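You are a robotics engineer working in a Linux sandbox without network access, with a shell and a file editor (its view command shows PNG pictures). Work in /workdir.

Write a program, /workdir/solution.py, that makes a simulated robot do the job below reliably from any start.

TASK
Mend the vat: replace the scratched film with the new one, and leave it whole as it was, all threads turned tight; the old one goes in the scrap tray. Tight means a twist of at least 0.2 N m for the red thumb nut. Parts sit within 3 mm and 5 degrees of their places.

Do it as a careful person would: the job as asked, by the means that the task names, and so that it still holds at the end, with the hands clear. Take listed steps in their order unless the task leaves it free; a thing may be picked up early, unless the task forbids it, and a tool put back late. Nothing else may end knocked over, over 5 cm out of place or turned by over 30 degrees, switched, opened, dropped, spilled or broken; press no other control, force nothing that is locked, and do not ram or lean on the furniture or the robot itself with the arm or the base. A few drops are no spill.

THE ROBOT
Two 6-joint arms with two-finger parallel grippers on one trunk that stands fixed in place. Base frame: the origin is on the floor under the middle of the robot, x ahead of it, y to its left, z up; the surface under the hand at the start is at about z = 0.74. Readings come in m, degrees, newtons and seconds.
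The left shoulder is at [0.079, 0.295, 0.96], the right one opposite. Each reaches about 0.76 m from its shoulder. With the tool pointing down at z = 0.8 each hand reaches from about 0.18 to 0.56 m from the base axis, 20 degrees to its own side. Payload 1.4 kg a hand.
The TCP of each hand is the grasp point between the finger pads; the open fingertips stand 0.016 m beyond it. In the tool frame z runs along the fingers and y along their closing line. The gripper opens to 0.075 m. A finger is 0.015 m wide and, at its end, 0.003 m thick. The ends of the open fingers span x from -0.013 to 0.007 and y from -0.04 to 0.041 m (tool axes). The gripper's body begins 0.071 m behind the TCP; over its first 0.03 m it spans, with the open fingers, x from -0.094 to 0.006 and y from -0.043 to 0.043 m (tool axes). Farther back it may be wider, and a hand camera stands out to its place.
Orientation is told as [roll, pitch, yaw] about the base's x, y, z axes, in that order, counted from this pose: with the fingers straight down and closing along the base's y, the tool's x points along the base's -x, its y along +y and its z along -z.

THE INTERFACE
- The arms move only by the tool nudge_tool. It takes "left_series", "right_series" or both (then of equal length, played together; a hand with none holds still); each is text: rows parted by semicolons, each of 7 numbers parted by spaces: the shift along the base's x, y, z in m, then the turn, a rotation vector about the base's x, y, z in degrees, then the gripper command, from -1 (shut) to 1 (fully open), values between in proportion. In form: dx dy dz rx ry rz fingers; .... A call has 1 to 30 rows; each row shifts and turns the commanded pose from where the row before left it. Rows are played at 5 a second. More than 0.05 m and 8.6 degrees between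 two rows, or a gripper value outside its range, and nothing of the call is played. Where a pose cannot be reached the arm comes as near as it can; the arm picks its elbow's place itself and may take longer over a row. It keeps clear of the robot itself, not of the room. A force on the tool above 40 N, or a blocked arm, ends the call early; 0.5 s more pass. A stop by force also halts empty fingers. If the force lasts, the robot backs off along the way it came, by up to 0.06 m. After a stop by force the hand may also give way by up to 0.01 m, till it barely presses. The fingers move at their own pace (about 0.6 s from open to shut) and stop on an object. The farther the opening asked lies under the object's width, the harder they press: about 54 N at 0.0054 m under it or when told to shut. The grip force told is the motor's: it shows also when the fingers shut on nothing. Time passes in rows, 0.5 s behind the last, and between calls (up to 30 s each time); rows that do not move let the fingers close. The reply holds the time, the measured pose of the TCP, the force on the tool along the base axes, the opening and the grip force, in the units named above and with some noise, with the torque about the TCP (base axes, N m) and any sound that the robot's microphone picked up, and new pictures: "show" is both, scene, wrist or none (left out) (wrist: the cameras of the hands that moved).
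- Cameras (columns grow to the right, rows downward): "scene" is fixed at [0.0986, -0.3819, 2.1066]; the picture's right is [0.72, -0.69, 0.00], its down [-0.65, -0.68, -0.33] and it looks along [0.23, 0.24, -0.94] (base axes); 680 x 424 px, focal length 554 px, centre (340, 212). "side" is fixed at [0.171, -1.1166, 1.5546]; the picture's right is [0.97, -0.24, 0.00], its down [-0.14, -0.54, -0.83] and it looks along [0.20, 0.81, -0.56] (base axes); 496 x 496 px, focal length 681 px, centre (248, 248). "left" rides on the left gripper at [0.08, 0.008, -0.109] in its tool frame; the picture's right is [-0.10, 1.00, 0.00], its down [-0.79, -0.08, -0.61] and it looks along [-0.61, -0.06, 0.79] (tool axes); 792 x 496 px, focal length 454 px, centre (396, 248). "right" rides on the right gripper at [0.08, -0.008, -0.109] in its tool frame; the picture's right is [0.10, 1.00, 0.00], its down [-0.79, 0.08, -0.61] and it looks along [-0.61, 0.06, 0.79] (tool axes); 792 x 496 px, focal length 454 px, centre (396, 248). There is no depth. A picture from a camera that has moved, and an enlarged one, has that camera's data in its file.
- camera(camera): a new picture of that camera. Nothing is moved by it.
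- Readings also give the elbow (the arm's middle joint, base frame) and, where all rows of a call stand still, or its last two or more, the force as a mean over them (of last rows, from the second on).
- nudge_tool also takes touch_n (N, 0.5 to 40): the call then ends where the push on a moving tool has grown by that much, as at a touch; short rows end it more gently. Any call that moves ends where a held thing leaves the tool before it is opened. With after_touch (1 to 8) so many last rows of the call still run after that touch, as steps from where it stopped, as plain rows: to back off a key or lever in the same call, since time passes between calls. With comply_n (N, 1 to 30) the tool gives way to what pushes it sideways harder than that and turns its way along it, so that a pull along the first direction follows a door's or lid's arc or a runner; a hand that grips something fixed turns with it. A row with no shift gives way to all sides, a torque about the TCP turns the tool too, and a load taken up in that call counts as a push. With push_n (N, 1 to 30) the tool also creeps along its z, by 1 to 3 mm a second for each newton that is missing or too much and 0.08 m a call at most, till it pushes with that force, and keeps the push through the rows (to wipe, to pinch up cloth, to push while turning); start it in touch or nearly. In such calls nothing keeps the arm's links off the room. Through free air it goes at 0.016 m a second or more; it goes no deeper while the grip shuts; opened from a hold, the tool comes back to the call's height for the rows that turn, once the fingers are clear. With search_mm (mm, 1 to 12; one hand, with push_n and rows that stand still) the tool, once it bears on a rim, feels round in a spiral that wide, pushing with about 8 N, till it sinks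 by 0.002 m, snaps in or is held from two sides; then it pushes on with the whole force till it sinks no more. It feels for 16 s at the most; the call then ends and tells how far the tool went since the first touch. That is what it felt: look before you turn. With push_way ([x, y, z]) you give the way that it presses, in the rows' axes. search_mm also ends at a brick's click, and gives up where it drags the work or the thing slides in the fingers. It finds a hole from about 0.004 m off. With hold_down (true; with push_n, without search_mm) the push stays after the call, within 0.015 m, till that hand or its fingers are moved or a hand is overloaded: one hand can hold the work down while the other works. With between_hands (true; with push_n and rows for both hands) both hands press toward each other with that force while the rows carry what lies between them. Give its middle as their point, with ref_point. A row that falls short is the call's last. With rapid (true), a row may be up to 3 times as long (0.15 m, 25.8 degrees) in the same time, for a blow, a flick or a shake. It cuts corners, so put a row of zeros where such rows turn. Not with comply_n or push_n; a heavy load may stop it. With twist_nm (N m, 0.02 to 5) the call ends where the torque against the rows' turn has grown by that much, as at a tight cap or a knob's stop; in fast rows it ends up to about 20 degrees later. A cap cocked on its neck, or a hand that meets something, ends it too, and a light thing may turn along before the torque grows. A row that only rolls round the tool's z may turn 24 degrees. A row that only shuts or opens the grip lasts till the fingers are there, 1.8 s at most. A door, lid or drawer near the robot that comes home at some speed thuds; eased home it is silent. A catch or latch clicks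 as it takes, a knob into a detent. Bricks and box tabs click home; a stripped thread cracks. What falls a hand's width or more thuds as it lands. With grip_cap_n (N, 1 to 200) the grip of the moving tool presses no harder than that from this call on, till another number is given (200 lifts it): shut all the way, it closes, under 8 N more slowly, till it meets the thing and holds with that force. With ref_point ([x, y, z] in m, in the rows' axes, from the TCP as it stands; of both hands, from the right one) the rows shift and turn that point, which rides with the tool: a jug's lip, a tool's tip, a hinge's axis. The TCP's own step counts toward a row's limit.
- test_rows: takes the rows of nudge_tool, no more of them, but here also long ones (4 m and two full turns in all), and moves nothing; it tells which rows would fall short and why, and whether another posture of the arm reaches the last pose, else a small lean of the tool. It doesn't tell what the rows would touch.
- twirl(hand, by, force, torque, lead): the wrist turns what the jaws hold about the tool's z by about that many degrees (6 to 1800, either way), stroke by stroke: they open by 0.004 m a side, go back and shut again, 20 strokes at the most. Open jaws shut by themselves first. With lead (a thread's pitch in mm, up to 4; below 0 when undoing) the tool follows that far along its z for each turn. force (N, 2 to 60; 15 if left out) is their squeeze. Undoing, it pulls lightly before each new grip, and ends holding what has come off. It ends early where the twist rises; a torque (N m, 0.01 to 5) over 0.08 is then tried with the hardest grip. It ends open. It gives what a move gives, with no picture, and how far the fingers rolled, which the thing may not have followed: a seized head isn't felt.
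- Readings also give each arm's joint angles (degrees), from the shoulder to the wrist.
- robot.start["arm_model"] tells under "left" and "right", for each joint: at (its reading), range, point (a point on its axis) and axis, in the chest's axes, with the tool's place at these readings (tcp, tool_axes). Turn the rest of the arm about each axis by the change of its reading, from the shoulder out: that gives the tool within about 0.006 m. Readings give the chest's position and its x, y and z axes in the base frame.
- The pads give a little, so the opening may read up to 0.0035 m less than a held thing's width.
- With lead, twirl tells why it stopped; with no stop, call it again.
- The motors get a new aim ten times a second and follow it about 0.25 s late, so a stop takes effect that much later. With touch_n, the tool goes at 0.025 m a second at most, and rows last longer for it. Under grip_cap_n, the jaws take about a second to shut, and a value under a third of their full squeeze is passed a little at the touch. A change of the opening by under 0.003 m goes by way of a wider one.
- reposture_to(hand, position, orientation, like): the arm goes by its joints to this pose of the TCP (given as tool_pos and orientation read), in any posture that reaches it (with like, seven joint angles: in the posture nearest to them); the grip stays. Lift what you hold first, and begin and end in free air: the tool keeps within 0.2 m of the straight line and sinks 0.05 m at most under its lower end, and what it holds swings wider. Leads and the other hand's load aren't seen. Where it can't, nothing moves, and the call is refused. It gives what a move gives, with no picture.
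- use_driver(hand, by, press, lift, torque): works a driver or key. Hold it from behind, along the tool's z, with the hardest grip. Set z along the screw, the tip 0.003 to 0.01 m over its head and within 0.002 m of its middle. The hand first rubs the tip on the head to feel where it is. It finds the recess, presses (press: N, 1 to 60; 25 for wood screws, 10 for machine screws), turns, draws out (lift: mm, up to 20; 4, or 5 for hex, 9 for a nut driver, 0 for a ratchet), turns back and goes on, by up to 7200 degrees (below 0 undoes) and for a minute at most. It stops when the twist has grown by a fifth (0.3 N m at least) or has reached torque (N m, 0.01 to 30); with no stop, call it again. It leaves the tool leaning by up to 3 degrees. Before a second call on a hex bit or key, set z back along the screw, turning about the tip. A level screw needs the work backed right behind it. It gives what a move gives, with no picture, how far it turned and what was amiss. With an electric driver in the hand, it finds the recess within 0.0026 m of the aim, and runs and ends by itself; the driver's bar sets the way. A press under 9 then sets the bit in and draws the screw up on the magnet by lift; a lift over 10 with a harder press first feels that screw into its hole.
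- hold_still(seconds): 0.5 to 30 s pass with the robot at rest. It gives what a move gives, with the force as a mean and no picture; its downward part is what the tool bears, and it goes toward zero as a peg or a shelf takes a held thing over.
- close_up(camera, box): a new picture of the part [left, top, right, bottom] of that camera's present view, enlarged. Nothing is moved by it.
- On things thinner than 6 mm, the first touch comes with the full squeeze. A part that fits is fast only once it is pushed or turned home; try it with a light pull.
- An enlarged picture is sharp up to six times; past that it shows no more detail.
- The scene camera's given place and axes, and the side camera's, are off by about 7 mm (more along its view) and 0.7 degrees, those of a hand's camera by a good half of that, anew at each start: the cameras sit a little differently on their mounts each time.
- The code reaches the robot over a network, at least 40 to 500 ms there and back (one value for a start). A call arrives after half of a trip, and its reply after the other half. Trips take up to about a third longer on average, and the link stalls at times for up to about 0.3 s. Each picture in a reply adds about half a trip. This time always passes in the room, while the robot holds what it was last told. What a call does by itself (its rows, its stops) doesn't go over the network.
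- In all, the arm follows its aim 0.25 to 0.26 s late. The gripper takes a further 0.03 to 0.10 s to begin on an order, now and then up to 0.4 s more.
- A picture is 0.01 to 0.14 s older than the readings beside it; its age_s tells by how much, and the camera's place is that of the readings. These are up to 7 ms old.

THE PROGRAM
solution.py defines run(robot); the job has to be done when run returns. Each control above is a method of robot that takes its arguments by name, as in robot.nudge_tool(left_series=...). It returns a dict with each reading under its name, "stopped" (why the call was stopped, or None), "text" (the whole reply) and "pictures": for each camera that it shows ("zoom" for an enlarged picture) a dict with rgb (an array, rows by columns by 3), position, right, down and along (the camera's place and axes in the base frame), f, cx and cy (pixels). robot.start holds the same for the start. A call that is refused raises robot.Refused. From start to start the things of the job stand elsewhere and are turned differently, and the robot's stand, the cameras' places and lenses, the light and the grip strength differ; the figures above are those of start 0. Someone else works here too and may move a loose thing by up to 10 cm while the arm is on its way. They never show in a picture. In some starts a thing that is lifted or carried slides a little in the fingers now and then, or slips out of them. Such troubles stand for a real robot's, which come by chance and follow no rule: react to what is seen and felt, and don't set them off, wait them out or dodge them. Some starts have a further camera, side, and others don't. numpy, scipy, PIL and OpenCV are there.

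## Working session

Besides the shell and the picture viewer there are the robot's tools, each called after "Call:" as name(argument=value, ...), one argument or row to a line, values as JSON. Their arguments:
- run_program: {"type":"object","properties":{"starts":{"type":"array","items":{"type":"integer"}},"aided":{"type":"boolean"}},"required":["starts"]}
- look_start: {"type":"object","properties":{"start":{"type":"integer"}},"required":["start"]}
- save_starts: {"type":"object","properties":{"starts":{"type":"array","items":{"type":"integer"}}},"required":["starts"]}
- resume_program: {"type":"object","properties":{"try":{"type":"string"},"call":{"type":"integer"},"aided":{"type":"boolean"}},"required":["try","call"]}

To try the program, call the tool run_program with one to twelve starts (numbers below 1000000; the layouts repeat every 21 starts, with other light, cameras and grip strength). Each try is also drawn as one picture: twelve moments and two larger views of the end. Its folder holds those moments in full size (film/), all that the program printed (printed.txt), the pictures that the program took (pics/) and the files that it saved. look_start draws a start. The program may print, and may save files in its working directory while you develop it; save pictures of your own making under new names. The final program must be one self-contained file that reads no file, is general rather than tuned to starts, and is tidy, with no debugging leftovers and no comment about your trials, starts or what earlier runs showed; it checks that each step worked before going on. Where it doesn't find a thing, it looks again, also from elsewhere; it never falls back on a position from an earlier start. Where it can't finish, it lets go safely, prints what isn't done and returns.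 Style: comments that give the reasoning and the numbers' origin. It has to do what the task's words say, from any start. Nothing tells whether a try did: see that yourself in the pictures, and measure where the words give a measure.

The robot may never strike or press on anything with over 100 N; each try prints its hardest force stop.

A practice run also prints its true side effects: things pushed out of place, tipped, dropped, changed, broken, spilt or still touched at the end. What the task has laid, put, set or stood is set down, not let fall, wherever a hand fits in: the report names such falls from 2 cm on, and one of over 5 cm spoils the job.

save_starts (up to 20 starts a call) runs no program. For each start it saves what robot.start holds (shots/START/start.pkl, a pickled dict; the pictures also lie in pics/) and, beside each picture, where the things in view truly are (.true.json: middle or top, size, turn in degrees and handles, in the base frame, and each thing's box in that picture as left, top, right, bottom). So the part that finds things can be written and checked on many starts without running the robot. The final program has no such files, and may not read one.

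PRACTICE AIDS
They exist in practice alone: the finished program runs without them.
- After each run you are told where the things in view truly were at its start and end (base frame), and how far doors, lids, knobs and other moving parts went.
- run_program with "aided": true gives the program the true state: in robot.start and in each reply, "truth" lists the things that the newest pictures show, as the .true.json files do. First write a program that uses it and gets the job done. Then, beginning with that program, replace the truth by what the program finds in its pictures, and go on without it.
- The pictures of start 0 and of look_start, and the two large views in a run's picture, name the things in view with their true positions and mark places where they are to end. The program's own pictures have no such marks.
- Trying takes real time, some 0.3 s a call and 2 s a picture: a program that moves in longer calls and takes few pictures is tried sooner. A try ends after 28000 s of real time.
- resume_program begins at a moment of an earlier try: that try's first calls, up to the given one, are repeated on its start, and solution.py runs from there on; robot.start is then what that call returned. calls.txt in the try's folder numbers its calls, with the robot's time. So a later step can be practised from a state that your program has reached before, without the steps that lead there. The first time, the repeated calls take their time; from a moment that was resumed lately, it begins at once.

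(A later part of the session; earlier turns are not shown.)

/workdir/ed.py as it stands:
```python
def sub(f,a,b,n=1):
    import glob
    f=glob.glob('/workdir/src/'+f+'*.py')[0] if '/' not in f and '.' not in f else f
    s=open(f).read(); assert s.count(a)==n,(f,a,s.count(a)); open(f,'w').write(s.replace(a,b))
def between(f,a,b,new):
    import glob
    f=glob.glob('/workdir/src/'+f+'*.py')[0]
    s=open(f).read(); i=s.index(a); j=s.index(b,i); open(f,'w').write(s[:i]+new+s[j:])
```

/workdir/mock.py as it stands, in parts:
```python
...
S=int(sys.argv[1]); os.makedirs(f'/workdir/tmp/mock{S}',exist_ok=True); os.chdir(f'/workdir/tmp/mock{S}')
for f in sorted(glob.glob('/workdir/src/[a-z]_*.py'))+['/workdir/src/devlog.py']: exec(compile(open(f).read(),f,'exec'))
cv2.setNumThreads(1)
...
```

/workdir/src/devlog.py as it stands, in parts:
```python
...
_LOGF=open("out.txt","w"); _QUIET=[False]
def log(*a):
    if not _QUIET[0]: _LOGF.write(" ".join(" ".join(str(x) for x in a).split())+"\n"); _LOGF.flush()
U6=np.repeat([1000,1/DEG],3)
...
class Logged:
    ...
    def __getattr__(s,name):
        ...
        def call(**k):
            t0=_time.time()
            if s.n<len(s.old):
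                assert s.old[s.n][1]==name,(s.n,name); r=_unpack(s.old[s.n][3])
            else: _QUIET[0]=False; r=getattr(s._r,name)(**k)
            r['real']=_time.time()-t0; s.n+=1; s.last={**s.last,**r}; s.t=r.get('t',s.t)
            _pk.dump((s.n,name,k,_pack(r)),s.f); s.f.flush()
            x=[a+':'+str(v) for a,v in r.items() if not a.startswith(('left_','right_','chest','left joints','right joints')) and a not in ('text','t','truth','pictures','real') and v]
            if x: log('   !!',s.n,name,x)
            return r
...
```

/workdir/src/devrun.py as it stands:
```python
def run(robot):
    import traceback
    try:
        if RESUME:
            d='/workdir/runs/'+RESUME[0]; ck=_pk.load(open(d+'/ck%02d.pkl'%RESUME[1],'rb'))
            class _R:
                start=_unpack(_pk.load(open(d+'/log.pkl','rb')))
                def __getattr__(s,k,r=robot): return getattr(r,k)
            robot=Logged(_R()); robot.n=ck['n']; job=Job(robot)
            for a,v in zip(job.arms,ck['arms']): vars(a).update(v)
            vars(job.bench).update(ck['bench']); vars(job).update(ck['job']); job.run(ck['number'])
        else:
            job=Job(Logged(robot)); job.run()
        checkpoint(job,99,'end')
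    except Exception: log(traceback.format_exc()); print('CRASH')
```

```bash
cd /workdir; python3 - <<'E'
from ed import *
sub('src/devlog.py','''            t0=_time.time()
''','''            t0=_time.time()
            if t0-_T0>CAP[0] or _NT[0]>=CAP[1]: raise RuntimeError('dev cap')
''')
sub('src/devlog.py','''def log(*a):
''','''_NT=[0]; CAP=[1e9,99]
def log(*a):
    _NT[0]+=a[0]=='TROUBLE'
''')
E
cat > mk.sh <<'E'
#!/bin/bash
# build the development version: [CAP=seconds,troubles] ./mk.sh [run_folder step]
cd /workdir; (cat src/[a-z]_*.py src/devlog.py src/devrun.py; echo "CAP=[${CAP:-3600,5}]"; if [ -n "$1" ]; then echo "RESUME=('$1',$2)"; else echo "RESUME=None"; fi) > solution.py; python3 -m py_compile solution.py
E
CAP=2400,4 ./mk.sh
```

```text
(no output)
```

Call:
run_program(
  starts=[0,1,2,3,4,6,9,13,17,20],
  aided=true,
)

```text
start 0: the program ran to its end; ended at 1011 s after 568 calls; force stops 0; side effects: vat wall is still touched; picture: runs/019_start0/film.png
truly, at the start (base frame, m): vat bottom frame middle [0.57, 0.139, 0.774], turned -75.0 degrees; new film middle [0.364, 0.254, 0.745], turned -73.0 degrees; sealing ring middle [0.57, 0.139, 0.765], turned -75.0 degrees; vat wall middle [0.57, 0.139, 0.784], turned -75.0 degrees; red thumb nut middle [0.544, 0.238, 0.805], turned -75.0 degrees; red thumb nut middle [0.597, 0.041, 0.805], turned -75.0 degrees; scratched film middle [0.57, 0.139, 0.755], turned -75.0 degrees; scrap tray top [0.365, -0.321, 0.744], turned -98.0 degrees; scrap tray middle [0.365, -0.321, 0.752], turned -98.0 degrees; yellow flag middle [0.315, 0.578, 0.765], turned -90.0 degrees; keep roof middle [0.4, 0.58, 0.765], turned -86.0 degrees
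truly, at the end (base frame, m): vat bottom frame middle [0.442, -0.018, 0.774], turned -89.0 degrees; new film middle [0.442, -0.018, 0.755], turned -89.0 degrees; sealing ring middle [0.442, -0.018, 0.765], turned -89.0 degrees; vat wall middle [0.445, -0.027, 0.814], turned -89.0 degrees; red thumb nut middle [0.31, 0.03, 0.747], turned 30.0 degrees; red thumb nut middle [0.325, -0.045, 0.747], turned 63.0 degrees; scratched film middle [0.362, -0.327, 0.749], turned -98.0 degrees; scrap tray top [0.365, -0.321, 0.744], turned -98.0 degrees; scrap tray middle [0.365, -0.321, 0.752], turned -98.0 degrees; vat leaflet middle [0.797, -0.076, 0.873], turned -86.0 degrees
Could not take off the left nut this time: the left nut does not show where it should be.
Could not take off the right nut this time: the right nut does not show where it should be.
Could not put on the wall this time: the wall does not go onto the studs.
Could not put on the wall this time: the wall does not go onto the studs.
CRASH

start 1: the program ran to its end; ended at 671 s after 334 calls; force stops 0; side effects: vat film old is still touched; picture: runs/019_start1/film.png
truly, at the start (base frame, m): vat bottom frame middle [0.516, 0.123, 0.774], turned -36.0 degrees; new film middle [0.249, 0.181, 0.745], turned -34.0 degrees; sealing ring middle [0.516, 0.123, 0.765], turned -36.0 degrees; vat wall middle [0.516, 0.123, 0.784], turned -36.0 degrees; red thumb nut middle [0.434, 0.182, 0.805], turned -36.0 degrees; red thumb nut middle [0.599, 0.063, 0.805], turned -36.0 degrees; scratched film middle [0.516, 0.123, 0.755], turned -36.0 degrees; scrap tray top [0.68, -0.128, 0.744], turned -54.0 degrees; vat leaflet middle [0.759, 0.201, 0.873], turned -51.0 degrees
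truly, at the end (base frame, m): vat bottom frame middle [0.432, 0.036, 0.774], turned -100.0 degrees; new film middle [0.249, 0.181, 0.745], turned -34.0 degrees; sealing ring middle [0.408, 0.321, 0.773], turned -145.0 degrees; vat wall middle [0.407, 0.321, 0.754], turned -145.0 degrees; red thumb nut middle [0.425, 0.215, 0.747], turned 43.0 degrees; red thumb nut middle [0.456, -0.125, 0.747], turned 23.0 degrees; scratched film middle [0.669, -0.134, 0.81], turned -54.0 degrees; scrap tray top [0.68, -0.128, 0.744], turned -54.0 degrees; scrap tray middle [0.68, -0.128, 0.752], turned -54.0 degrees; square keep middle [0.141, 0.608, 0.777], turned -39.0 degrees; timbered storey middle [0.078, 0.544, 0.763], turned -53.0 degrees; vat leaflet middle [0.759, 0.201, 0.873], turned -51.0 degrees; keep roof middle [0.014, 0.481, 0.765], turned -41.0 degrees; plain wall middle [0.014, 0.658, 0.766], turned -43.0 degrees; plain wall middle [-0.035, 0.608, 0.766], turned -49.0 degrees
Could not take off the left nut this time: the left nut does not show where it should be.
Could not take off the right nut this time: the right nut does not show where it should be.
Could not put the old film in the tray this time: the old film is not where it was.
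Could not put the old film in the tray this time: the old film does not show where it should be.
CRASH

start 2: the program ran to its end; ended at 28 s after 34 calls; force stops 0; side effects: none; picture: runs/019_start2/film.png
truly, at the start (base frame, m): vat bottom frame middle [0.498, 0.091, 0.774], turned -116.0 degrees; new film middle [0.461, 0.35, 0.745], turned -94.0 degrees; sealing ring middle [0.498, 0.091, 0.765], turned -116.0 degrees; vat wall middle [0.498, 0.091, 0.784], turned -116.0 degrees; red thumb nut middle [0.543, 0.183, 0.805], turned -116.0 degrees; red thumb nut middle [0.454, -0.001, 0.805], turned -116.0 degrees; scratched film middle [0.498, 0.091, 0.755], turned -116.0 degrees; scrap tray top [0.389, -0.201, 0.744], turned -92.0 degrees; scrap tray middle [0.389, -0.201, 0.752], turned -92.0 degrees; yellow flag middle [0.315, 0.678, 0.765], turned -90.0 degrees; keep roof middle [0.4, 0.68, 0.765], turned -86.0 degrees; timbered storey middle [0.49, 0.68, 0.763], turned -98.0 degrees; gate wall middle [0.315, 0.805, 0.766], turned -92.0 degrees; plain wall middle [0.385, 0.805, 0.766], turned -87.0 degrees
truly, at the end (base frame, m): vat bottom frame middle [0.498, 0.091, 0.774], turned -116.0 degrees; new film middle [0.461, 0.35, 0.745], turned -94.0 degrees; sealing ring middle [0.498, 0.091, 0.765], turned -116.0 degrees; vat wall middle [0.498, 0.091, 0.784], turned -116.0 degrees; red thumb nut middle [0.543, 0.183, 0.805], turned -116.0 degrees; red thumb nut middle [0.454, -0.001, 0.805], turned -116.0 degrees; scratched film middle [0.498, 0.091, 0.755], turned -116.0 degrees; scrap tray top [0.389, -0.201, 0.744], turned -92.0 degrees; yellow flag middle [0.315, 0.678, 0.765], turned -90.0 degrees; keep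 roof middle [0.4, 0.68, 0.765], turned -86.0 degrees; scrap tray middle [0.389, -0.201, 0.752], turned -92.0 degrees; timbered storey middle [0.49, 0.68, 0.763], turned -98.0 degrees; gate wall middle [0.315, 0.805, 0.766], turned -92.0 degrees; plain wall middle [0.385, 0.805, 0.766], turned -87.0 degrees
Could not find the things this time: the left hand gets no view of [0.51 0.07].
Could not find the things this time: the left hand gets no view of [0.51 0.07].
Could not find the things this time: the left hand gets no view of [0.51 0.07].
Could not find the things this time: the left hand gets no view of [0.51 0.07].
CRASH

start 3: the program ran to its end; ended at 613 s after 349 calls; force stops 0; side effects: none; picture: runs/019_start3/film.png
truly, at the start (base frame, m): vat bottom frame middle [0.531, 0.106, 0.774], turned -74.0 degrees; new film middle [0.341, 0.244, 0.745], turned -86.0 degrees; sealing ring middle [0.531, 0.106, 0.765], turned -74.0 degrees; vat wall middle [0.531, 0.106, 0.784], turned -74.0 degrees; red thumb nut middle [0.502, 0.204, 0.805], turned -74.0 degrees; red thumb nut middle [0.559, 0.008, 0.805], turned -74.0 degrees; scratched film middle [0.531, 0.106, 0.755], turned -74.0 degrees; scrap tray top [0.453, -0.243, 0.744], turned 53.0 degrees; scrap tray middle [0.453, -0.243, 0.752], turned 53.0 degrees
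truly, at the end (base frame, m): vat bottom frame middle [0.46, 0.055, 0.774], turned -110.0 degrees; new film middle [0.341, 0.244, 0.745], turned -86.0 degrees; sealing ring middle [0.501, 0.41, 0.745], turned -110.0 degrees; vat wall middle [0.619, 0.292, 0.754], turned -110.0 degrees; red thumb nut middle [0.471, 0.246, 0.747], turned 37.0 degrees; red thumb nut middle [0.351, -0.094, 0.747], turned 23.0 degrees; scratched film middle [0.46, 0.055, 0.755], turned -110.0 degrees; scrap tray top [0.453, -0.243, 0.744], turned 53.0 degrees; yellow flag middle [0.315, 0.578, 0.765], turned -90.0 degrees; keep roof middle [0.4, 0.58, 0.765], turned -86.0 degrees; gate wall middle [0.315, 0.705, 0.766], turned -92.0 degrees; plain wall middle [0.385, 0.705, 0.766], turned -87.0 degrees; timbered storey middle [0.49, 0.58, 0.763], turned -98.0 degrees; plain wall middle [0.455, 0.705, 0.766], turned -94.0 degrees; square keep middle [0.58, 0.58, 0.777], turned -84.0 degrees; plain wall middle [0.525, 0.705, 0.766], turned -88.0 degrees
Could not take off the left nut this time: the left nut does not show where it should be.
Could not take off the right nut this time: the right nut does not show where it should be.
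Could not put the old film in the tray this time: stopped in row 11 (right hand): the held thing left the tool; the commanded pose is now the measured one.
Could not put the old film in the tray this time: the base is nowhere to be seen.
CRASH

start 4: the program ran to its end; ended at 789 s after 460 calls; force stops 0; side effects: vat wall is still touched; vat nut is still touched; vat film old was dropped, not set down; picture: runs/019_start4/film.png
truly, at the start (base frame, m): vat bottom frame middle [0.5, 0.156, 0.774], turned -100.0 degrees; new film middle [0.445, 0.37, 0.745], turned -89.0 degrees; sealing ring middle [0.5, 0.156, 0.765], turned -100.0 degrees; vat wall middle [0.5, 0.156, 0.784], turned -100.0 degrees; red thumb nut middle [0.519, 0.257, 0.805], turned -100.0 degrees; red thumb nut middle [0.482, 0.056, 0.805], turned -100.0 degrees; scratched film middle [0.5, 0.156, 0.755], turned -100.0 degrees; scrap tray top [0.435, -0.261, 0.744], turned -103.0 degrees; scrap tray middle [0.435, -0.261, 0.752], turned -103.0 degrees; yellow flag middle [0.365, 0.628, 0.765], turned -90.0 degrees
truly, at the end (base frame, m): vat bottom frame middle [0.44, 0.068, 0.774], turned -100.0 degrees; new film middle [0.439, 0.069, 0.755], turned -100.0 degrees; sealing ring middle [0.439, 0.068, 0.765], turned -99.0 degrees; vat wall middle [0.44, 0.069, 0.784], turned -99.0 degrees; red thumb nut middle [0.457, 0.166, 0.822], turned 127.0 degrees; red thumb nut middle [0.342, -0.065, 0.747], turned 36.0 degrees; scratched film middle [0.43, -0.257, 0.749], turned -103.0 degrees; scrap tray top [0.435, -0.261, 0.744], turned -103.0 degrees; scrap tray middle [0.435, -0.261, 0.752], turned -103.0 degrees; vat leaflet middle [0.743, 0.015,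 0.873], turned -82.0 degrees
Could not take off the left nut this time: the left nut does not show where it should be.
Could not take off the right nut this time: the right nut does not show where it should be.
Could not put the old film in the tray this time: the tray is not where it was.
Could not screw the left nut tight this time: the left nut does not show where it should be.
CRASH

start 6: the program ran to its end; ended at 814 s after 482 calls; force stops 0; side effects: vat wall is still touched; vat nut is still touched; picture: runs/019_start6/film.png
truly, at the start (base frame, m): vat bottom frame middle [0.368, 0.101, 0.78], turned -111.0 degrees; new film middle [0.345, 0.266, 0.745], turned -103.0 degrees; sealing ring middle [0.368, 0.101, 0.771], turned -111.0 degrees; vat wall middle [0.369, 0.1, 0.79], turned -111.0 degrees; red thumb nut middle [0.406, 0.194, 0.816], turned -111.0 degrees; red thumb nut middle [0.332, 0.004, 0.807], turned -111.0 degrees; scratched film middle [0.367, 0.102, 0.761], turned -111.0 degrees; scrap tray top [0.43, -0.218, 0.744], turned 89.0 degrees; scrap tray middle [0.43, -0.218, 0.752], turned 89.0 degrees; keep roof middle [0.35, 0.53, 0.765], turned -86.0 degrees; yellow flag middle [0.265, 0.528, 0.765], turned -90.0 degrees; timbered storey middle [0.44, 0.53, 0.763], turned -98.0 degrees; square keep middle [0.53, 0.53, 0.777], turned -84.0 degrees; vat leaflet middle [0.734, -0.091, 0.873], turned -84.0 degrees
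truly, at the end (base frame, m): vat bottom frame middle [0.414, 0.053, 0.774], turned -90.0 degrees; new film middle [0.415, 0.054, 0.755], turned -90.0 degrees; sealing ring middle [0.414, 0.052, 0.765], turned -90.0 degrees; vat wall middle [0.414, 0.054, 0.784], turned -90.0 degrees; red thumb nut middle [0.413, 0.149, 0.82], turned 145.0 degrees; red thumb nut middle [0.297, -0.046, 0.747], turned 57.0 degrees; scratched film middle [0.426, -0.22, 0.749], turned -92.0 degrees; scrap tray top [0.429, -0.217, 0.744], turned 89.0 degrees; scrap tray middle [0.429, -0.217, 0.752], turned 89.0 degrees; vat leaflet middle [0.734, -0.091, 0.873], turned -84.0 degrees; timbered storey middle [0.44, 0.53, 0.763], turned -98.0 degrees; keep roof middle [0.35, 0.53, 0.765], turned -86.0 degrees; square keep middle [0.53, 0.53, 0.777], turned -84.0 degrees; yellow flag middle [0.265, 0.528, 0.765], turned -90.0 degrees
Could not take off the left nut this time: the left nut does not show where it should be.
Could not take off the right nut this time: the right nut does not show where it should be.
Could not take off the sealing ring this time: stopped in row 16 (right hand): the held thing left the tool; the commanded pose is now the measured one.
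Could not screw the left nut tight this time: the left nut does not show where it should be.
CRASH

start 9: the program ran to its end; ended at 882 s after 527 calls; force stops 0; side effects: vat wall is still touched; vat nut is still touched; picture: runs/019_start9/film.png
truly, at the start (base frame, m): vat bottom frame middle [0.418, 0.117, 0.774], turned -110.0 degrees; new film middle [0.337, 0.336, 0.745], turned -79.0 degrees; sealing ring middle [0.418, 0.117, 0.765], turned -110.0 degrees; vat wall middle [0.418, 0.117, 0.784], turned -110.0 degrees; red thumb nut middle [0.454, 0.212, 0.805], turned -110.0 degrees; red thumb nut middle [0.382, 0.021, 0.805], turned -110.0 degrees; scratched film middle [0.418, 0.117, 0.755], turned -110.0 degrees; scrap tray top [0.391, -0.204, 0.744], turned -107.0 degrees; scrap tray middle [0.391, -0.204, 0.752], turned -107.0 degrees; vat leaflet middle [0.676, 0.118, 0.873], turned -90.0 degrees
truly, at the end (base frame, m): vat bottom frame middle [0.418, 0.116, 0.774], turned -111.0 degrees; new film middle [0.419, 0.116, 0.755], turned -111.0 degrees; sealing ring middle [0.419, 0.116, 0.765], turned -111.0 degrees; vat wall middle [0.418, 0.116, 0.784], turned -110.0 degrees; red thumb nut middle [0.457, 0.219, 0.828], turned -68.0 degrees; red thumb nut middle [0.294, -0.028, 0.747], turned 30.0 degrees; scratched film middle [0.389, -0.204, 0.749], turned -108.0 degrees; scrap tray top [0.391, -0.204, 0.744], turned -107.0 degrees; scrap tray middle [0.391, -0.204, 0.752], turned -107.0 degrees; vat leaflet middle [0.676, 0.118, 0.873], turned -90.0 degrees; timbered storey middle [0.44, 0.63, 0.763], turned -98.0 degrees; square keep middle [0.53, 0.63, 0.777], turned -84.0 degrees; keep roof middle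 [0.35, 0.63, 0.765], turned -86.0 degrees
Could not take off the left nut this time: the left nut does not show where it should be.
Could not take off the right nut this time: the right nut does not show where it should be.
Could not put the old film in the tray this time: the tray is not where it was.
Could not screw the left nut tight this time: the left nut does not catch.
CRASH

start 13: the program ran to its end; ended at 585 s after 332 calls; force stops 0; side effects: vat film is still touched; picture: runs/019_start13/film.png
truly, at the start (base frame, m): vat bottom frame middle [0.432, 0.119, 0.774], turned -56.0 degrees; new film middle [0.247, 0.249, 0.745], turned -54.0 degrees; sealing ring middle [0.432, 0.119, 0.765], turned -56.0 degrees; vat wall middle [0.432, 0.119, 0.784], turned -56.0 degrees; red thumb nut middle [0.375, 0.204, 0.805], turned -56.0 degrees; red thumb nut middle [0.49, 0.035, 0.805], turned -56.0 degrees; scratched film middle [0.432, 0.119, 0.755], turned -56.0 degrees; scrap tray top [0.662, -0.11, 0.744], turned -56.0 degrees; vat leaflet middle [0.726, 0.29, 0.873], turned -49.0 degrees; scrap tray middle [0.662, -0.11, 0.752], turned -56.0 degrees
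truly, at the end (base frame, m): vat bottom frame middle [0.446, 0.083, 0.774], turned -107.0 degrees; new film middle [0.432, 0.084, 0.825], turned -102.0 degrees; sealing ring middle [0.278, 0.508, 0.745], turned -99.0 degrees; vat wall middle [0.428, 0.465, 0.754], turned -98.0 degrees; red thumb nut middle [0.394, 0.286, 0.747], turned 46.0 degrees; red thumb nut middle [0.465, -0.057, 0.747], turned 24.0 degrees; scratched film middle [0.654, -0.113, 0.749], turned -56.0 degrees; scrap tray top [0.662, -0.11, 0.744], turned -56.0 degrees; scrap tray middle [0.662, -0.11, 0.752], turned -56.0 degrees; vat leaflet middle [0.726, 0.29, 0.873], turned -49.0 degrees
Could not take off the left nut this time: the left nut is not where it was.
Could not take off the right nut this time: the right nut does not show where it should be.
Could not put the old film in the tray this time: the old film does not show where it should be.
Could not put on the new film this time: the new film does not show where it should be.
CRASH

start 17: the program ran to its end; ended at 888 s after 464 calls; force stops 0; side effects: vat wall is still touched; vat nut is still touched; picture: runs/019_start17/film.png
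truly, at the start (base frame, m): vat bottom frame middle [0.52, 0.015, 0.774], turned -104.0 degrees; new film middle [0.395, 0.406, 0.745], turned -99.0 degrees; sealing ring middle [0.52, 0.015, 0.765], turned -104.0 degrees; vat wall middle [0.52, 0.015, 0.784], turned -104.0 degrees; red thumb nut middle [0.545, 0.114, 0.805], turned -104.0 degrees; red thumb nut middle [0.496, -0.084, 0.805], turned -104.0 degrees; scratched film middle [0.52, 0.015, 0.755], turned -104.0 degrees; scrap tray top [0.307, -0.124, 0.744], turned -92.0 degrees; scrap tray middle [0.307, -0.124, 0.752], turned -92.0 degrees; vat leaflet middle [0.741, 0.132, 0.873], turned -85.0 degrees
truly, at the end (base frame, m): vat bottom frame middle [0.496, 0.006, 0.774], turned -90.0 degrees; new film middle [0.496, 0.005, 0.755], turned -90.0 degrees; sealing ring middle [0.495, 0.006, 0.765], turned -90.0 degrees; vat wall middle [0.496, 0.006, 0.784], turned -90.0 degrees; red thumb nut middle [0.502, 0.102, 0.823], turned 147.0 degrees; red thumb nut middle [0.461, -0.17, 0.747], turned 34.0 degrees; scratched film middle [0.304, -0.132, 0.749], turned -93.0 degrees; scrap tray top [0.307, -0.124, 0.744], turned -92.0 degrees; scrap tray middle [0.307, -0.124, 0.752], turned -92.0 degrees; vat leaflet middle [0.741, 0.132, 0.873], turned -85.0 degrees
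Could not take off the left nut this time: the left nut does not show where it should be.
Could not take off the right nut this time: the right nut does not show where it should be.
Could not screw the left nut tight this time: the left nut is not where it was.
Could not screw the left nut tight this time: the left nut does not show where it should be.
CRASH

start 20: the program ran to its end; ended at 610 s after 359 calls; force stops 1, the hardest at 42 N; side effects: none; picture: runs/019_start20/film.png
truly, at the start (base frame, m): vat bottom frame middle [0.506, 0.138, 0.774], turned -69.0 degrees; new film middle [0.313, 0.252, 0.745], turned -86.0 degrees; sealing ring middle [0.506, 0.138, 0.765], turned -69.0 degrees; vat wall middle [0.506, 0.138, 0.784], turned -69.0 degrees; red thumb nut middle [0.469, 0.234, 0.805], turned -69.0 degrees; red thumb nut middle [0.542, 0.043, 0.805], turned -69.0 degrees; scratched film middle [0.506, 0.138, 0.755], turned -69.0 degrees; scrap tray top [0.379, -0.196, 0.744], turned -103.0 degrees; scrap tray middle [0.379, -0.196, 0.752], turned -103.0 degrees; keep roof middle [0.35, 0.63, 0.765], turned -86.0 degrees; yellow flag middle [0.265, 0.628, 0.765], turned -90.0 degrees
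truly, at the end (base frame, m): vat bottom frame middle [0.468, 0.098, 0.774], turned -100.0 degrees; new film middle [0.313, 0.252, 0.745], turned -86.0 degrees; sealing ring middle [0.561, -0.265, 0.745], turned -101.0 degrees; vat wall middle [0.463, 0.457, 0.754], turned -100.0 degrees; red thumb nut middle [0.444, 0.277, 0.747], turned 46.0 degrees; red thumb nut middle [0.298, 0.014, 0.747], turned 47.0 degrees; scratched film middle [0.377, -0.202, 0.749], turned -104.0 degrees; scrap tray top [0.379, -0.196, 0.744], turned -103.0 degrees; yellow flag middle [0.265, 0.628, 0.765], turned -90.0 degrees; keep roof middle [0.35, 0.63, 0.765], turned -86.0 degrees; scrap tray middle [0.379, -0.196, 0.752], turned -103.0 degrees; timbered storey middle [0.44, 0.63, 0.763], turned -98.0 degrees
Could not take off the right nut this time: the right nut does not show where it should be.
Could not put on the new film this time: something is in the way of the left hand.
Could not put on the new film this time: stopped in row 5 (left hand): the force on the tool passed its limit at 42 N (the readings are from after the stop); the commanded pose is now the measured one.
Could not put on the new film this time: something is in the way of the left hand.
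CRASH
```

```bash
cd /workdir; cut -c1-210 runs/019_start9/out.txt | grep -vE " (open|undone) " | head -150
```

```text
mount left 0.91 [ 5.36 -1.51 -10.88 0.03 0.2 -0.13]
mount right 0.76 [ 0.64 -3.02 3.14 -0.25 0.11 0.1 ]
== STEP 0 find the things call 0 t 0 real 0
confirm base 0.62 1131 [413.61 116.55 739.98] -111.0 0.4
confirm tray 0.78 360 [ 384.38 -202.89 740.05] -108.1 2.0
confirm new film 0.9 516 [334.65 337.34 740.01] -79.8 1.0
confirm base 0.62 1128 [413.61 116.56 739.97] -111.0 0.4
view 16 0.79 1056 [-2.97 6.87 -8.12 -0.62 3.28 3.02]
view 20 0.65 852 [ 1.51 0.14 1.94 -0.31 1.28 0.22]
view 24 0.76 974 [ 0.45 0.67 -0.62 -0.28 0.56 0. ]
view 28 0.76 734 [ 0.59 0.79 -0.54 -0.68 0.52 0.32]
calib left 0.7 tilt 0.7 [ 0. -0.73 0.28 -2.56 0.57 -3.01 -0. -1.1 1.41 -7.92 -4.74 0. ] [-16.59 0.59 -0.73 0. -0.04 -0.39] [-0.79 0.05 0.23]
confirm base 0.62 1128 [413.61 116.55 739.98] -111.0 0.4
== STEP 1 bring the vat in reach of both hands call 31 t 44.3 real 54
== STEP 2 measure the left arm call 33 t 44.3 real 55
confirm base 0.62 1161 [413.76 116.5 740.61] -111.0 0.4
view 38 0.81 1063 [ 0.32 -0.05 0.92 -0.53 -0.18 0.07]
view 42 0.58 738 [ 0.18 -0.89 0.26 0.1 -0.14 -0.14]
view 46 0.77 972 [-0.17 1.19 -0.84 0.13 0.15 0.18]
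view 50 0.76 729 [-0.6 0.25 -0.18 -0.19 0.18 0.18]
calib left 0.8 tilt 0.2 [ 0. -0.37 0.46 -2.87 0.38 -3.24 0. -1.2 1.22 -7.11 -4.56 0. ] [-12.23 4.64 0.02 0.44 -0.21 -0.2 ] [-0.45 0.13 0.32]
confirm base 0.62 1131 [413.61 116.55 739.98] -111.0 0.4
== STEP 3 measure the right arm call 53 t 74.6 real 92
confirm base 0.62 1142 [413.59 116.56 739.88] -111.0 0.4
view 58 0.66 873 [-16.62 12.12 6.85 4.04 1.75 -2.37]
view 62 0.54 902 [-0.11 -0.8 -0.42 -0.15 0.07 0.17]
view 66 0.7 944 [-0.94 0.18 0.5 -0.03 0.08 -0.21]
view 70 0.74 910 [-0.78 0.87 0.8 0.02 -0.12 0.19]
calib right 0.7 tilt 0.0 [-0. -0.04 0.66 1.24 2.28 -3.17 -0. -1.02 1.67 -9.01 -4.23 -0. ] [ 6.72 0.45 -4.03 -0.47 -0.64 -0.22] [-0.86 -0.13 0.06]
confirm base 0.62 1129 [413.6 116.55 739.98] -111.0 0.4
== STEP 4 take off the left nut call 73 t 105.3 real 127
see 76 wall 0.61 888 [-0.14 -0.21 -0.44 -0.07 0.03 -0.14] sd [0.16 0.07 0.08 0.07 0.04 0.04] z 739.8
settle 2 [ 0.41 0.55 -0.42 0.15 -0.07 0.1 ] trim [ 0. 0. 0. -0.09 0. 0. ]
81 117.3 r took wall miss [-0.2 0.1 -0.4 0. -0.1 0. ] F [0.6, 0.4, 0.1] tz 0.01 o 0.0278
see 85 base 0.7 488 [ 0.88 0.85 -0.16 0.08 -0.35 0.2 ] sd [0.09 0.16 0.16 0.11 0.08 0.06] z 739.7
alone 85 left nut 0.47 153 [ 0.02 -0.02 -0.02 -0.01 -0. -0. ] sd [0.08 0.2 0.19 0.1 0.1 0.1 ]
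settle 0 [-0.81 1.09 0.38 -0.11 0.19 -0.07] trim [0. 0. 0. 0. 0. 0.]
127 218.4 l pull 7.9 miss [ 1.8 -0.9 -0.1 -0.1 -0.1 0.1] F [2.1, 0.1, 0.1] tz -0.01 o 0.0255
128 222.6 l moved left nut miss [-1.2 0.8 -2.1 0.1 0.3 0.1] F [0.5, -0.1, 0.0] tz 0.02 o 0.0255
alone 134 left nut 0.33 87 [ 1.99 -0.02 0.57 0.03 0.39 0. ] sd [0.97 0.22 0.76 0.86 0.7 0.1 ]
TROUBLE take off the left nut the left nut does not show where it should be
136 233.8 l moved left nut miss [-1. 0.7 -1.8 0.1 0.3 0.1] F [-0.8, 0.5, 0.1] tz 0.01 o 0.0255
137 235.6 l moved left nut miss [ 0.6 -1. -2.8 0.1 0.2 0. ] F [-3.5, -0.8, 0.3] tz 0.05 o 0.0255
138 238.6 l moved left nut miss [-1.4 -0.9 1.6 0.1 0.3 0. ] F [-2.1, 0.2, 0.2] tz -0.03 o 0.0255
see 142 left nut 0.43 157 [ 3.96 -0.88 0.1 0.03 -0.01 -0. ] sd [0.48 0.1 0.82 0.29 0.3 0.1 ] z 740.1
confirm base 0.62 1001 [414.13 116.92 739.67] -111.1 0.3
confirm left nut 0.42 155 [481.74 283.22 740.11] -5.4 0.8
confirm tray 0.79 360 [ 384.25 -202.85 740.07] -108.1 2.4
confirm new film 0.9 515 [334.61 337.36 740.02] -79.8 1.0
== STEP 5 take off the right nut call 148 t 247.8 real 511
see 152 wall 0.73 648 [-1.45 -1.05 1.16 -0.25 -0.04 -0.03] sd [0.18 0.08 0.1 0.09 0.04 0.05] z 740.8
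settle 2 [ 0.5 0.03 -0.75 -0.12 -0.1 0.06] trim [0. 0. 0. 0.04 0. 0. ]
157 263.2 l took wall miss [ 0.1 0. -0.8 -0. -0. 0.1] F [0.8, -0.2, 0.0] tz 0.07 o 0.0278
see 161 base 0.68 791 [ 1.67 1.18 -0.45 0.19 -0.24 -0.1 ] sd [0.13 0.07 0.11 0.08 0.06 0.04] z 740.4
alone 161 right nut 0.47 156 [ 0.05 -0.04 0.03 -0. -0.01 0. ] sd [0.19 0.09 0.19 0.1 0.1 0.1 ]
settle 0 [-0.21 -1.34 -0.99 -0.05 0.3 -0.07] trim [0. 0. 0. 0. 0. 0.]
203 366.4 r pull 7.3 miss [ 0.2 -1.3 -0.7 -0.2 0.1 0. ] F [-0.8, -0.6, -0.3] tz -0.05 o 0.0256
204 370.7 r moved right nut miss [-1.5 -1.1 -2.8 -0.2 0.3 0.1] F [-2.7, -2.4, -0.7] tz -0.04 o 0.0255
alone 211 right nut 0.34 88 [ 3.21 -0.04 0.59 0.36 0.91 -0. ] sd [0.93 0.21 0.67 0.74 0.63 0.1 ]
TROUBLE take off the right nut the right nut does not show where it should be
213 387.1 r moved right nut miss [-1.2 -0.8 -1.4 -0.3 0.2 0.2] F [0.6, -0.5, -0.7] tz 0.02 o 0.0255
214 389.1 r moved right nut miss [-0.9 -1.3 -1.6 -0.1 0.2 -0.2] F [0.8, 0.8, -0.3] tz -0.03 o 0.0255
215 392.1 r moved right nut miss [-1.5 -0.2 2.2 -0.1 0.2 -0.1] F [-2.1, -2.6, 2.3] tz -0.05 o 0.0255
see 219 right nut 0.48 157 [ 3.32 3.88 -0.93 0.04 -0.03 0. ] sd [0.48 0.1 0.58 0.28 0.28 0.1 ] z 739.1
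confirm base 0.5 881 [415.54 116.77 740.4 ] -111.2 0.8
confirm left nut 0.42 155 [481.67 283.18 740.11] -1.2 1.2
confirm right nut 0.46 156 [288.07 -26.87 739.05] 54.0 0.7
confirm tray 0.79 360 [ 384.24 -202.83 740.09] -108.1 2.4
confirm new film 0.9 516 [334.61 337.36 740.02] -79.8 1.0
== STEP 6 take off the wall call 226 t 402.5 real 843
!! 227 test_rows ["left hand would fall short:row 8, 9 (row 8: the arm would meet the robot's body; short by 0.004 m and 0.0 degrees; no clear posture reaches the last pose from here; it does with the tool turn
see 232 wall 0.76 480 [-1.27 -2.23 -1.38 -0.83 0.03 0.21] sd [0.19 0.1 0.17 0.13 0.18 0.07] z 739.0
settle 1 [-0.21 0.21 0.59 0.05 0.05 -0.09] trim [ 0. 0. 0. -0.05 0. 0. ]
236 418.0 l took wall miss [-0.1 0.4 0.6 0. 0. -0.1] F [-0.8, 0.2, 0.5] tz -0.01 o 0.0096
237 420.4 l moved wall miss [-3.9 1.9 -5.7 0.4 1.2 -0. ] F [1.2, 0.5, -2.8] tz -0.03 o 0.0096
238 424.0 l moved wall miss [-5.9 -2.1 -5.9 -0.7 1.4 -0. ] F [-0.6, 0.6, -1.8] tz -0.02 o 0.0096
alone 240 wall 0.77 196 [-1.07 0.02 0.25 -0.2 -0.11 0.05] sd [0.33 0.08 0.21 0.19 0.16 0.08]
241 428.2 l moved wall miss [-1.1 1.9 2.9 0.3 -0.2 0.1] F [-1.7, -0.8, 0.6] tz 0.04 o 0.0096
see 245 wall 0.7 296 [-0.86 2.89 1.46 0.32 -0.15 0.02] sd [0.29 0.08 0.21 0.18 0.21 0.09] z 741.5
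== STEP 7 take off the sealing ring call 245 t 432.6 real 874
!! 248 test_rows ["left hand would fall short:row 8, 9 (row 8: the arm would meet the robot's body; short by 0.006 m and 1.0 degrees; no clear posture reaches the last pose from here; it does with the tool turn
see 253 ring 0.84 320 [ 1.51 2.24 1.36 -0.23 0.18 0.06] sd [0.33 0.13 0.27 0.23 0.19 0.08] z 740.4
settle 1 [-0.29 -0.18 -0.5 0.09 0. -0.27] trim [ 0. 0. 0. -0.04 0. 0. ]
257 453.2 l took ring miss [ 0.1 0.2 -0.3 -0. 0. -0.1] F [-0.2, 0.2, 0.2] tz 0.0 o 0.0113
258 455.8 l moved ring miss [-0.1 -0.2 -4.6 -0.1 0.2 -0.1] F [-1.9, 1.1, -1.5] tz -0.03 o 0.0113
259 458.2 l moved ring miss [ 0. -0.1 -1.5 0. 0.1 -0.1] F [-0.9, 0.3, -1.4] tz -0.03 o 0.0113
alone 261 ring 0.81 219 [ 0.03 0.21 0.66 0.69 0.15 -0.33] sd [0.48 0.11 0.36 0.33 0.15 0.1 ]
262 462.5 l moved ring miss [-0.4 0.5 4.7 -0. -0.1 -0.1] F [-1.7, 1.8, 0.6] tz 0.02 o 0.0113
see 266 ring 0.86 323 [-1.13 -1.18 -0.01 -0.49 0.32 -0.27] sd [0.37 0.07 0.27 0.22 0.2 0.08] z 740.0
== STEP 8 put the old film in the tray call 266 t 466.9 real 907
confirm tray 0.79 360 [ 384.24 -202.86 740.11] -108.1 2.4
see 274 old film 0.67 327 [-0.91 1.08 0.39 0.6 0.37 0.21] sd [0.44 0.07 0.23 0.22 0.21 0.08] z 740.8
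settle 3 [-0.19 -0.07 1.66 -0.16 0.15 0.04] trim [ 0.01 0. -0.01 0.35 0. 0. ]
280 490.9 r took old film miss [ 0. 0.1 1.7 -0. -0. 0. ] F [1.3, 1.9, 1.2] tz -0.06 o 0.0112
281 493.8 r moved old film miss [-1.4 -4.3 -7.2 -0.9 1. -0. ] F [0.9, 3.7, -2.3] tz -0.04 o 0.0112
282 497.4 r moved old film miss [-7.9 -1.4 -3.3 -0.3 1.3 -0.3] F [0.8, -0.9, -1.4] tz -0.02 o 0.0112
alone 284 old film 0.48 228 [ 0.33 -0.16 -0.2 -0.62 -0.52 0.12] sd [0.59 0.08 0.29 0.28 0.23 0.08]
see 284 tray 0.38 48 [-0.24 0.09 0.02 -0.05 0.02 -1.13] sd [10. 0.62 2.99 0.7 0.7 0.25] z 740.1
TROUBLE put the old film in the tray the tray is not where it was
286 500.2 r moved old film miss [-8. -1.4 -3.4 -0.3 1.3 -0.3] F [0.8, -0.4, -2.3] tz -0.01 o 0.0112
287 503.0 r moved old film miss [-7.4 0.2 -6.9 0.1 1.6 -0.1] F [1.1, 0.5, -1.7] tz -0.01 o 0.0112
288 505.3 r moved old film miss [-4.3 1. 4.2 0. 1. -0.1] F [2.0, -2.5, 2.6] tz -0.03 o 0.0112
see 292 old film 0.65 308 [-5.41 -0.62 1.3 -0.25 -0. -0.29] sd [0.45 0.06 0.23 0.22 0.2 0.09] z 741.3
confirm base 0.72 495 [413.2 113.91 740.79] -110.7 0.4
confirm old film 0.78 607 [ 522.32 -355.99 741.28] -108.8 0.7
confirm ring 0.66 523 [254.29 105.2 740.01] -96.3 0.8
confirm wall 0.51 586 [481.03 451.08 741.46] -81.3 0.2
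confirm left nut 0.55 154 [481.35 284.05 740.16] -3.6 3.3
confirm right nut 0.53 155 [287.71 -26.9 739.06] 52.3 1.7
confirm tray 0.79 360 [ 384.25 -202.85 740.12] -108.1 2.4
confirm new film 0.9 516 [334.62 337.36 740.03] -79.8 1.0
confirm tray 0.79 360 [ 384.23 -202.88 740.14] -108.1 2.4
see 308 old film 0.68 308 [-2.42 -4.37 0.36 -0.62 0.05 0.43] sd [0.34 0.05 0.26 0.26 0.22 0.08] z 741.6
settle 3 [-0.77 -0.57 -0.35 -0.15 0.14 -0.13] trim [-0.12 0. 0. -0.11 0. 0.04]
314 534.3 r took old film miss [-0.1 -0.2 -0.6 -0.2 0.1 -0. ] F [0.2, 0.8, -0.3] tz 0.01 o 0.0114
315 536.2 r moved old film miss [-4.1 -0.6 -5.2 -0.2 0.9 -0.1] F [-0.7, 0.4, -1.5] tz -0.01 o 0.0114
316 539.0 r moved old film miss [-4.3 -0.5 -2.6 0.4 0.7 -0.3] F [0.4, -0.2, -1.8] tz -0.04 o 0.0114
alone 318 old film 0.59 204 [ 2.4 -0.03 0.25 -0.32 -0.25 -0.2 ] sd [0.35 0.06 0.27 0.25 0.2 0.07]
see 318 tray 0.65 106 [-1.2 -2.75 0.85 -0.43 -0.41 0.02] sd [1. 0.15 0.57 0.57 0.23 0.18] z 741.0
319 542.6 r moved old film miss [-3.1 0.6 3. 0.1 0.6 -0. ] F [0.1, 0.7, 1.6] tz -0.09 o 0.0114
see 323 old film 0.69 306 [-3.35 -0.61 0.14 0.24 0.2 -0.34] sd [0.34 0.06 0.24 0.24 0.23 0.08] z 744.1
== STEP 9 put on the new film call 323 t 546.9 real 991
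see 330 new film 0.68 310 [-2.09 0.15 0.66 -0.36 -0.45 0.2 ] sd [0.38 0.06 0.28 0.27 0.24 0.08] z 740.7
settle 2 [ 0.41 -0.01 -0.03 -0.08 -0.05 -0.05] trim [ 0.13 0. -0.04 0. 0. 0. ]
335 569.3 l took new film miss [ 0.2 0.1 -0.2 -0.1 -0. 0.1] F [1.5, 0.3, 0.2] tz -0.02 o 0.0114
336 572.5 l moved new film miss [-2.9 -0.1 -1.7 -0.5 0.7 0.2] F [-1.1, -1.1, -2.2] tz 0.02 o 0.0114
337 575.2 l moved new film miss [-5. -0.4 -4.8 -0. 1.2 -0. ] F [0.3, 0.3, -1.4] tz 0.01 o 0.0114
alone 339 new film 0.64 231 [-0.14 0.08 -0.68 0.77 -0.8 -0.4 ] sd [0.4 0.06 0.33 0.43 0.17 0.07]
see 339 base 0.56 240 [-1.08 1.69 1.57 0.72 -0.72 0.65] sd [0.74 0.23 0.66 0.4 0.4 0.18] z 742.4
settle 3 [-0.15 -0.38 -0.39 0.11 0.05 -0.14] trim [ 0.04 -0.42 -0.04 -0.3 0.65 0. ]
344 582.4 l moved new film miss [-0.3 1.6 1.2 0.1 -0.2 0.1] F [-0.2, 0.5, -1.3] tz 0.0 o 0.0114
height [-1.98 -0.58 51.27 0.11 0.19 0.06] drop 57.0
height [-1.98 -0.58 51.27 0.11 0.19 0.06] drop 57.0
345 584.0 l moved new film miss [ 0.9 -0.5 5.2 0.3 -0.8 -0.2] F [-1.6, -0.8, 1.0] tz -0.04 o 0.0114
height [-1.74 0.61 44.84 0.68 0.53 -0.14] drop 57.0
height [-1.74 0.61 44.84 0.68 0.53 -0.14] drop 57.0
346 586.3 l moved new film miss [-0.4 1.5 -0.7 0.4 -0.1 -0.1] F [0.3, -0.4, -1.0] tz -0.01 o 0.0114
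alone 348 new film 0.63 198 [ 0.2 -0.01 0.01 1.76 2.78 0.02] sd [0.43 0.07 0.36 0.53 0.19 0.08]
see 348 base 0.59 234 [ 0.99 -0.98 -2.23 -0.14 0.08 -0.64] sd [0.95 0.63 1.33 0.48 0.55 0.28] z 740.1
settle 7 [ 0.2 0.58 -0.31 -0.21 -0.15 -0.24] trim [ 0.04 -0.5 -0.24 -0.61 0.51 -0.06]
357 596.3 l moved new film miss [ 0.6 1.2 0.3 -0. -0.2 -0.2] F [-2.0, 0.0, -0.7] tz 0.05 o 0.0114
height [-1.49 0.41 50.46 0.2 0.05 -0.23] drop 57.0
height [-1.49 0.41 50.46 0.2 0.05 -0.23] drop 57.0
358 597.9 l moved new film miss [-0.1 0.8 0.1 0.1 -0. -0. ] F [-1.7, 0.2, -1.6] tz -0.02 o 0.0114
height [-2.22 -0.03 39.11 -0. 0.14 -0.24] drop 57.0
height [-2.22 -0.03 39.11 -0. 0.14 -0.24] drop 57.0
359 600.7 l moved new film miss [ 0.6 0.1 2.4 -0.1 -0.3 -0.2] F [-0.4, 0.7, -1.3] tz -0.03 o 0.0114
height [-2.05 0.42 0.67 0.28 -0.02 -0.43] drop 57.0
height [-2.05 0.42 0.67 0.28 -0.02 -0.43] drop 57.0
alone 363 new film 0.73 350 [ 0.23 -0.26 -1.7 -0.47 -0.93 0.16] sd [0.36 0.06 0.27 0.29 0.24 0.09]
```

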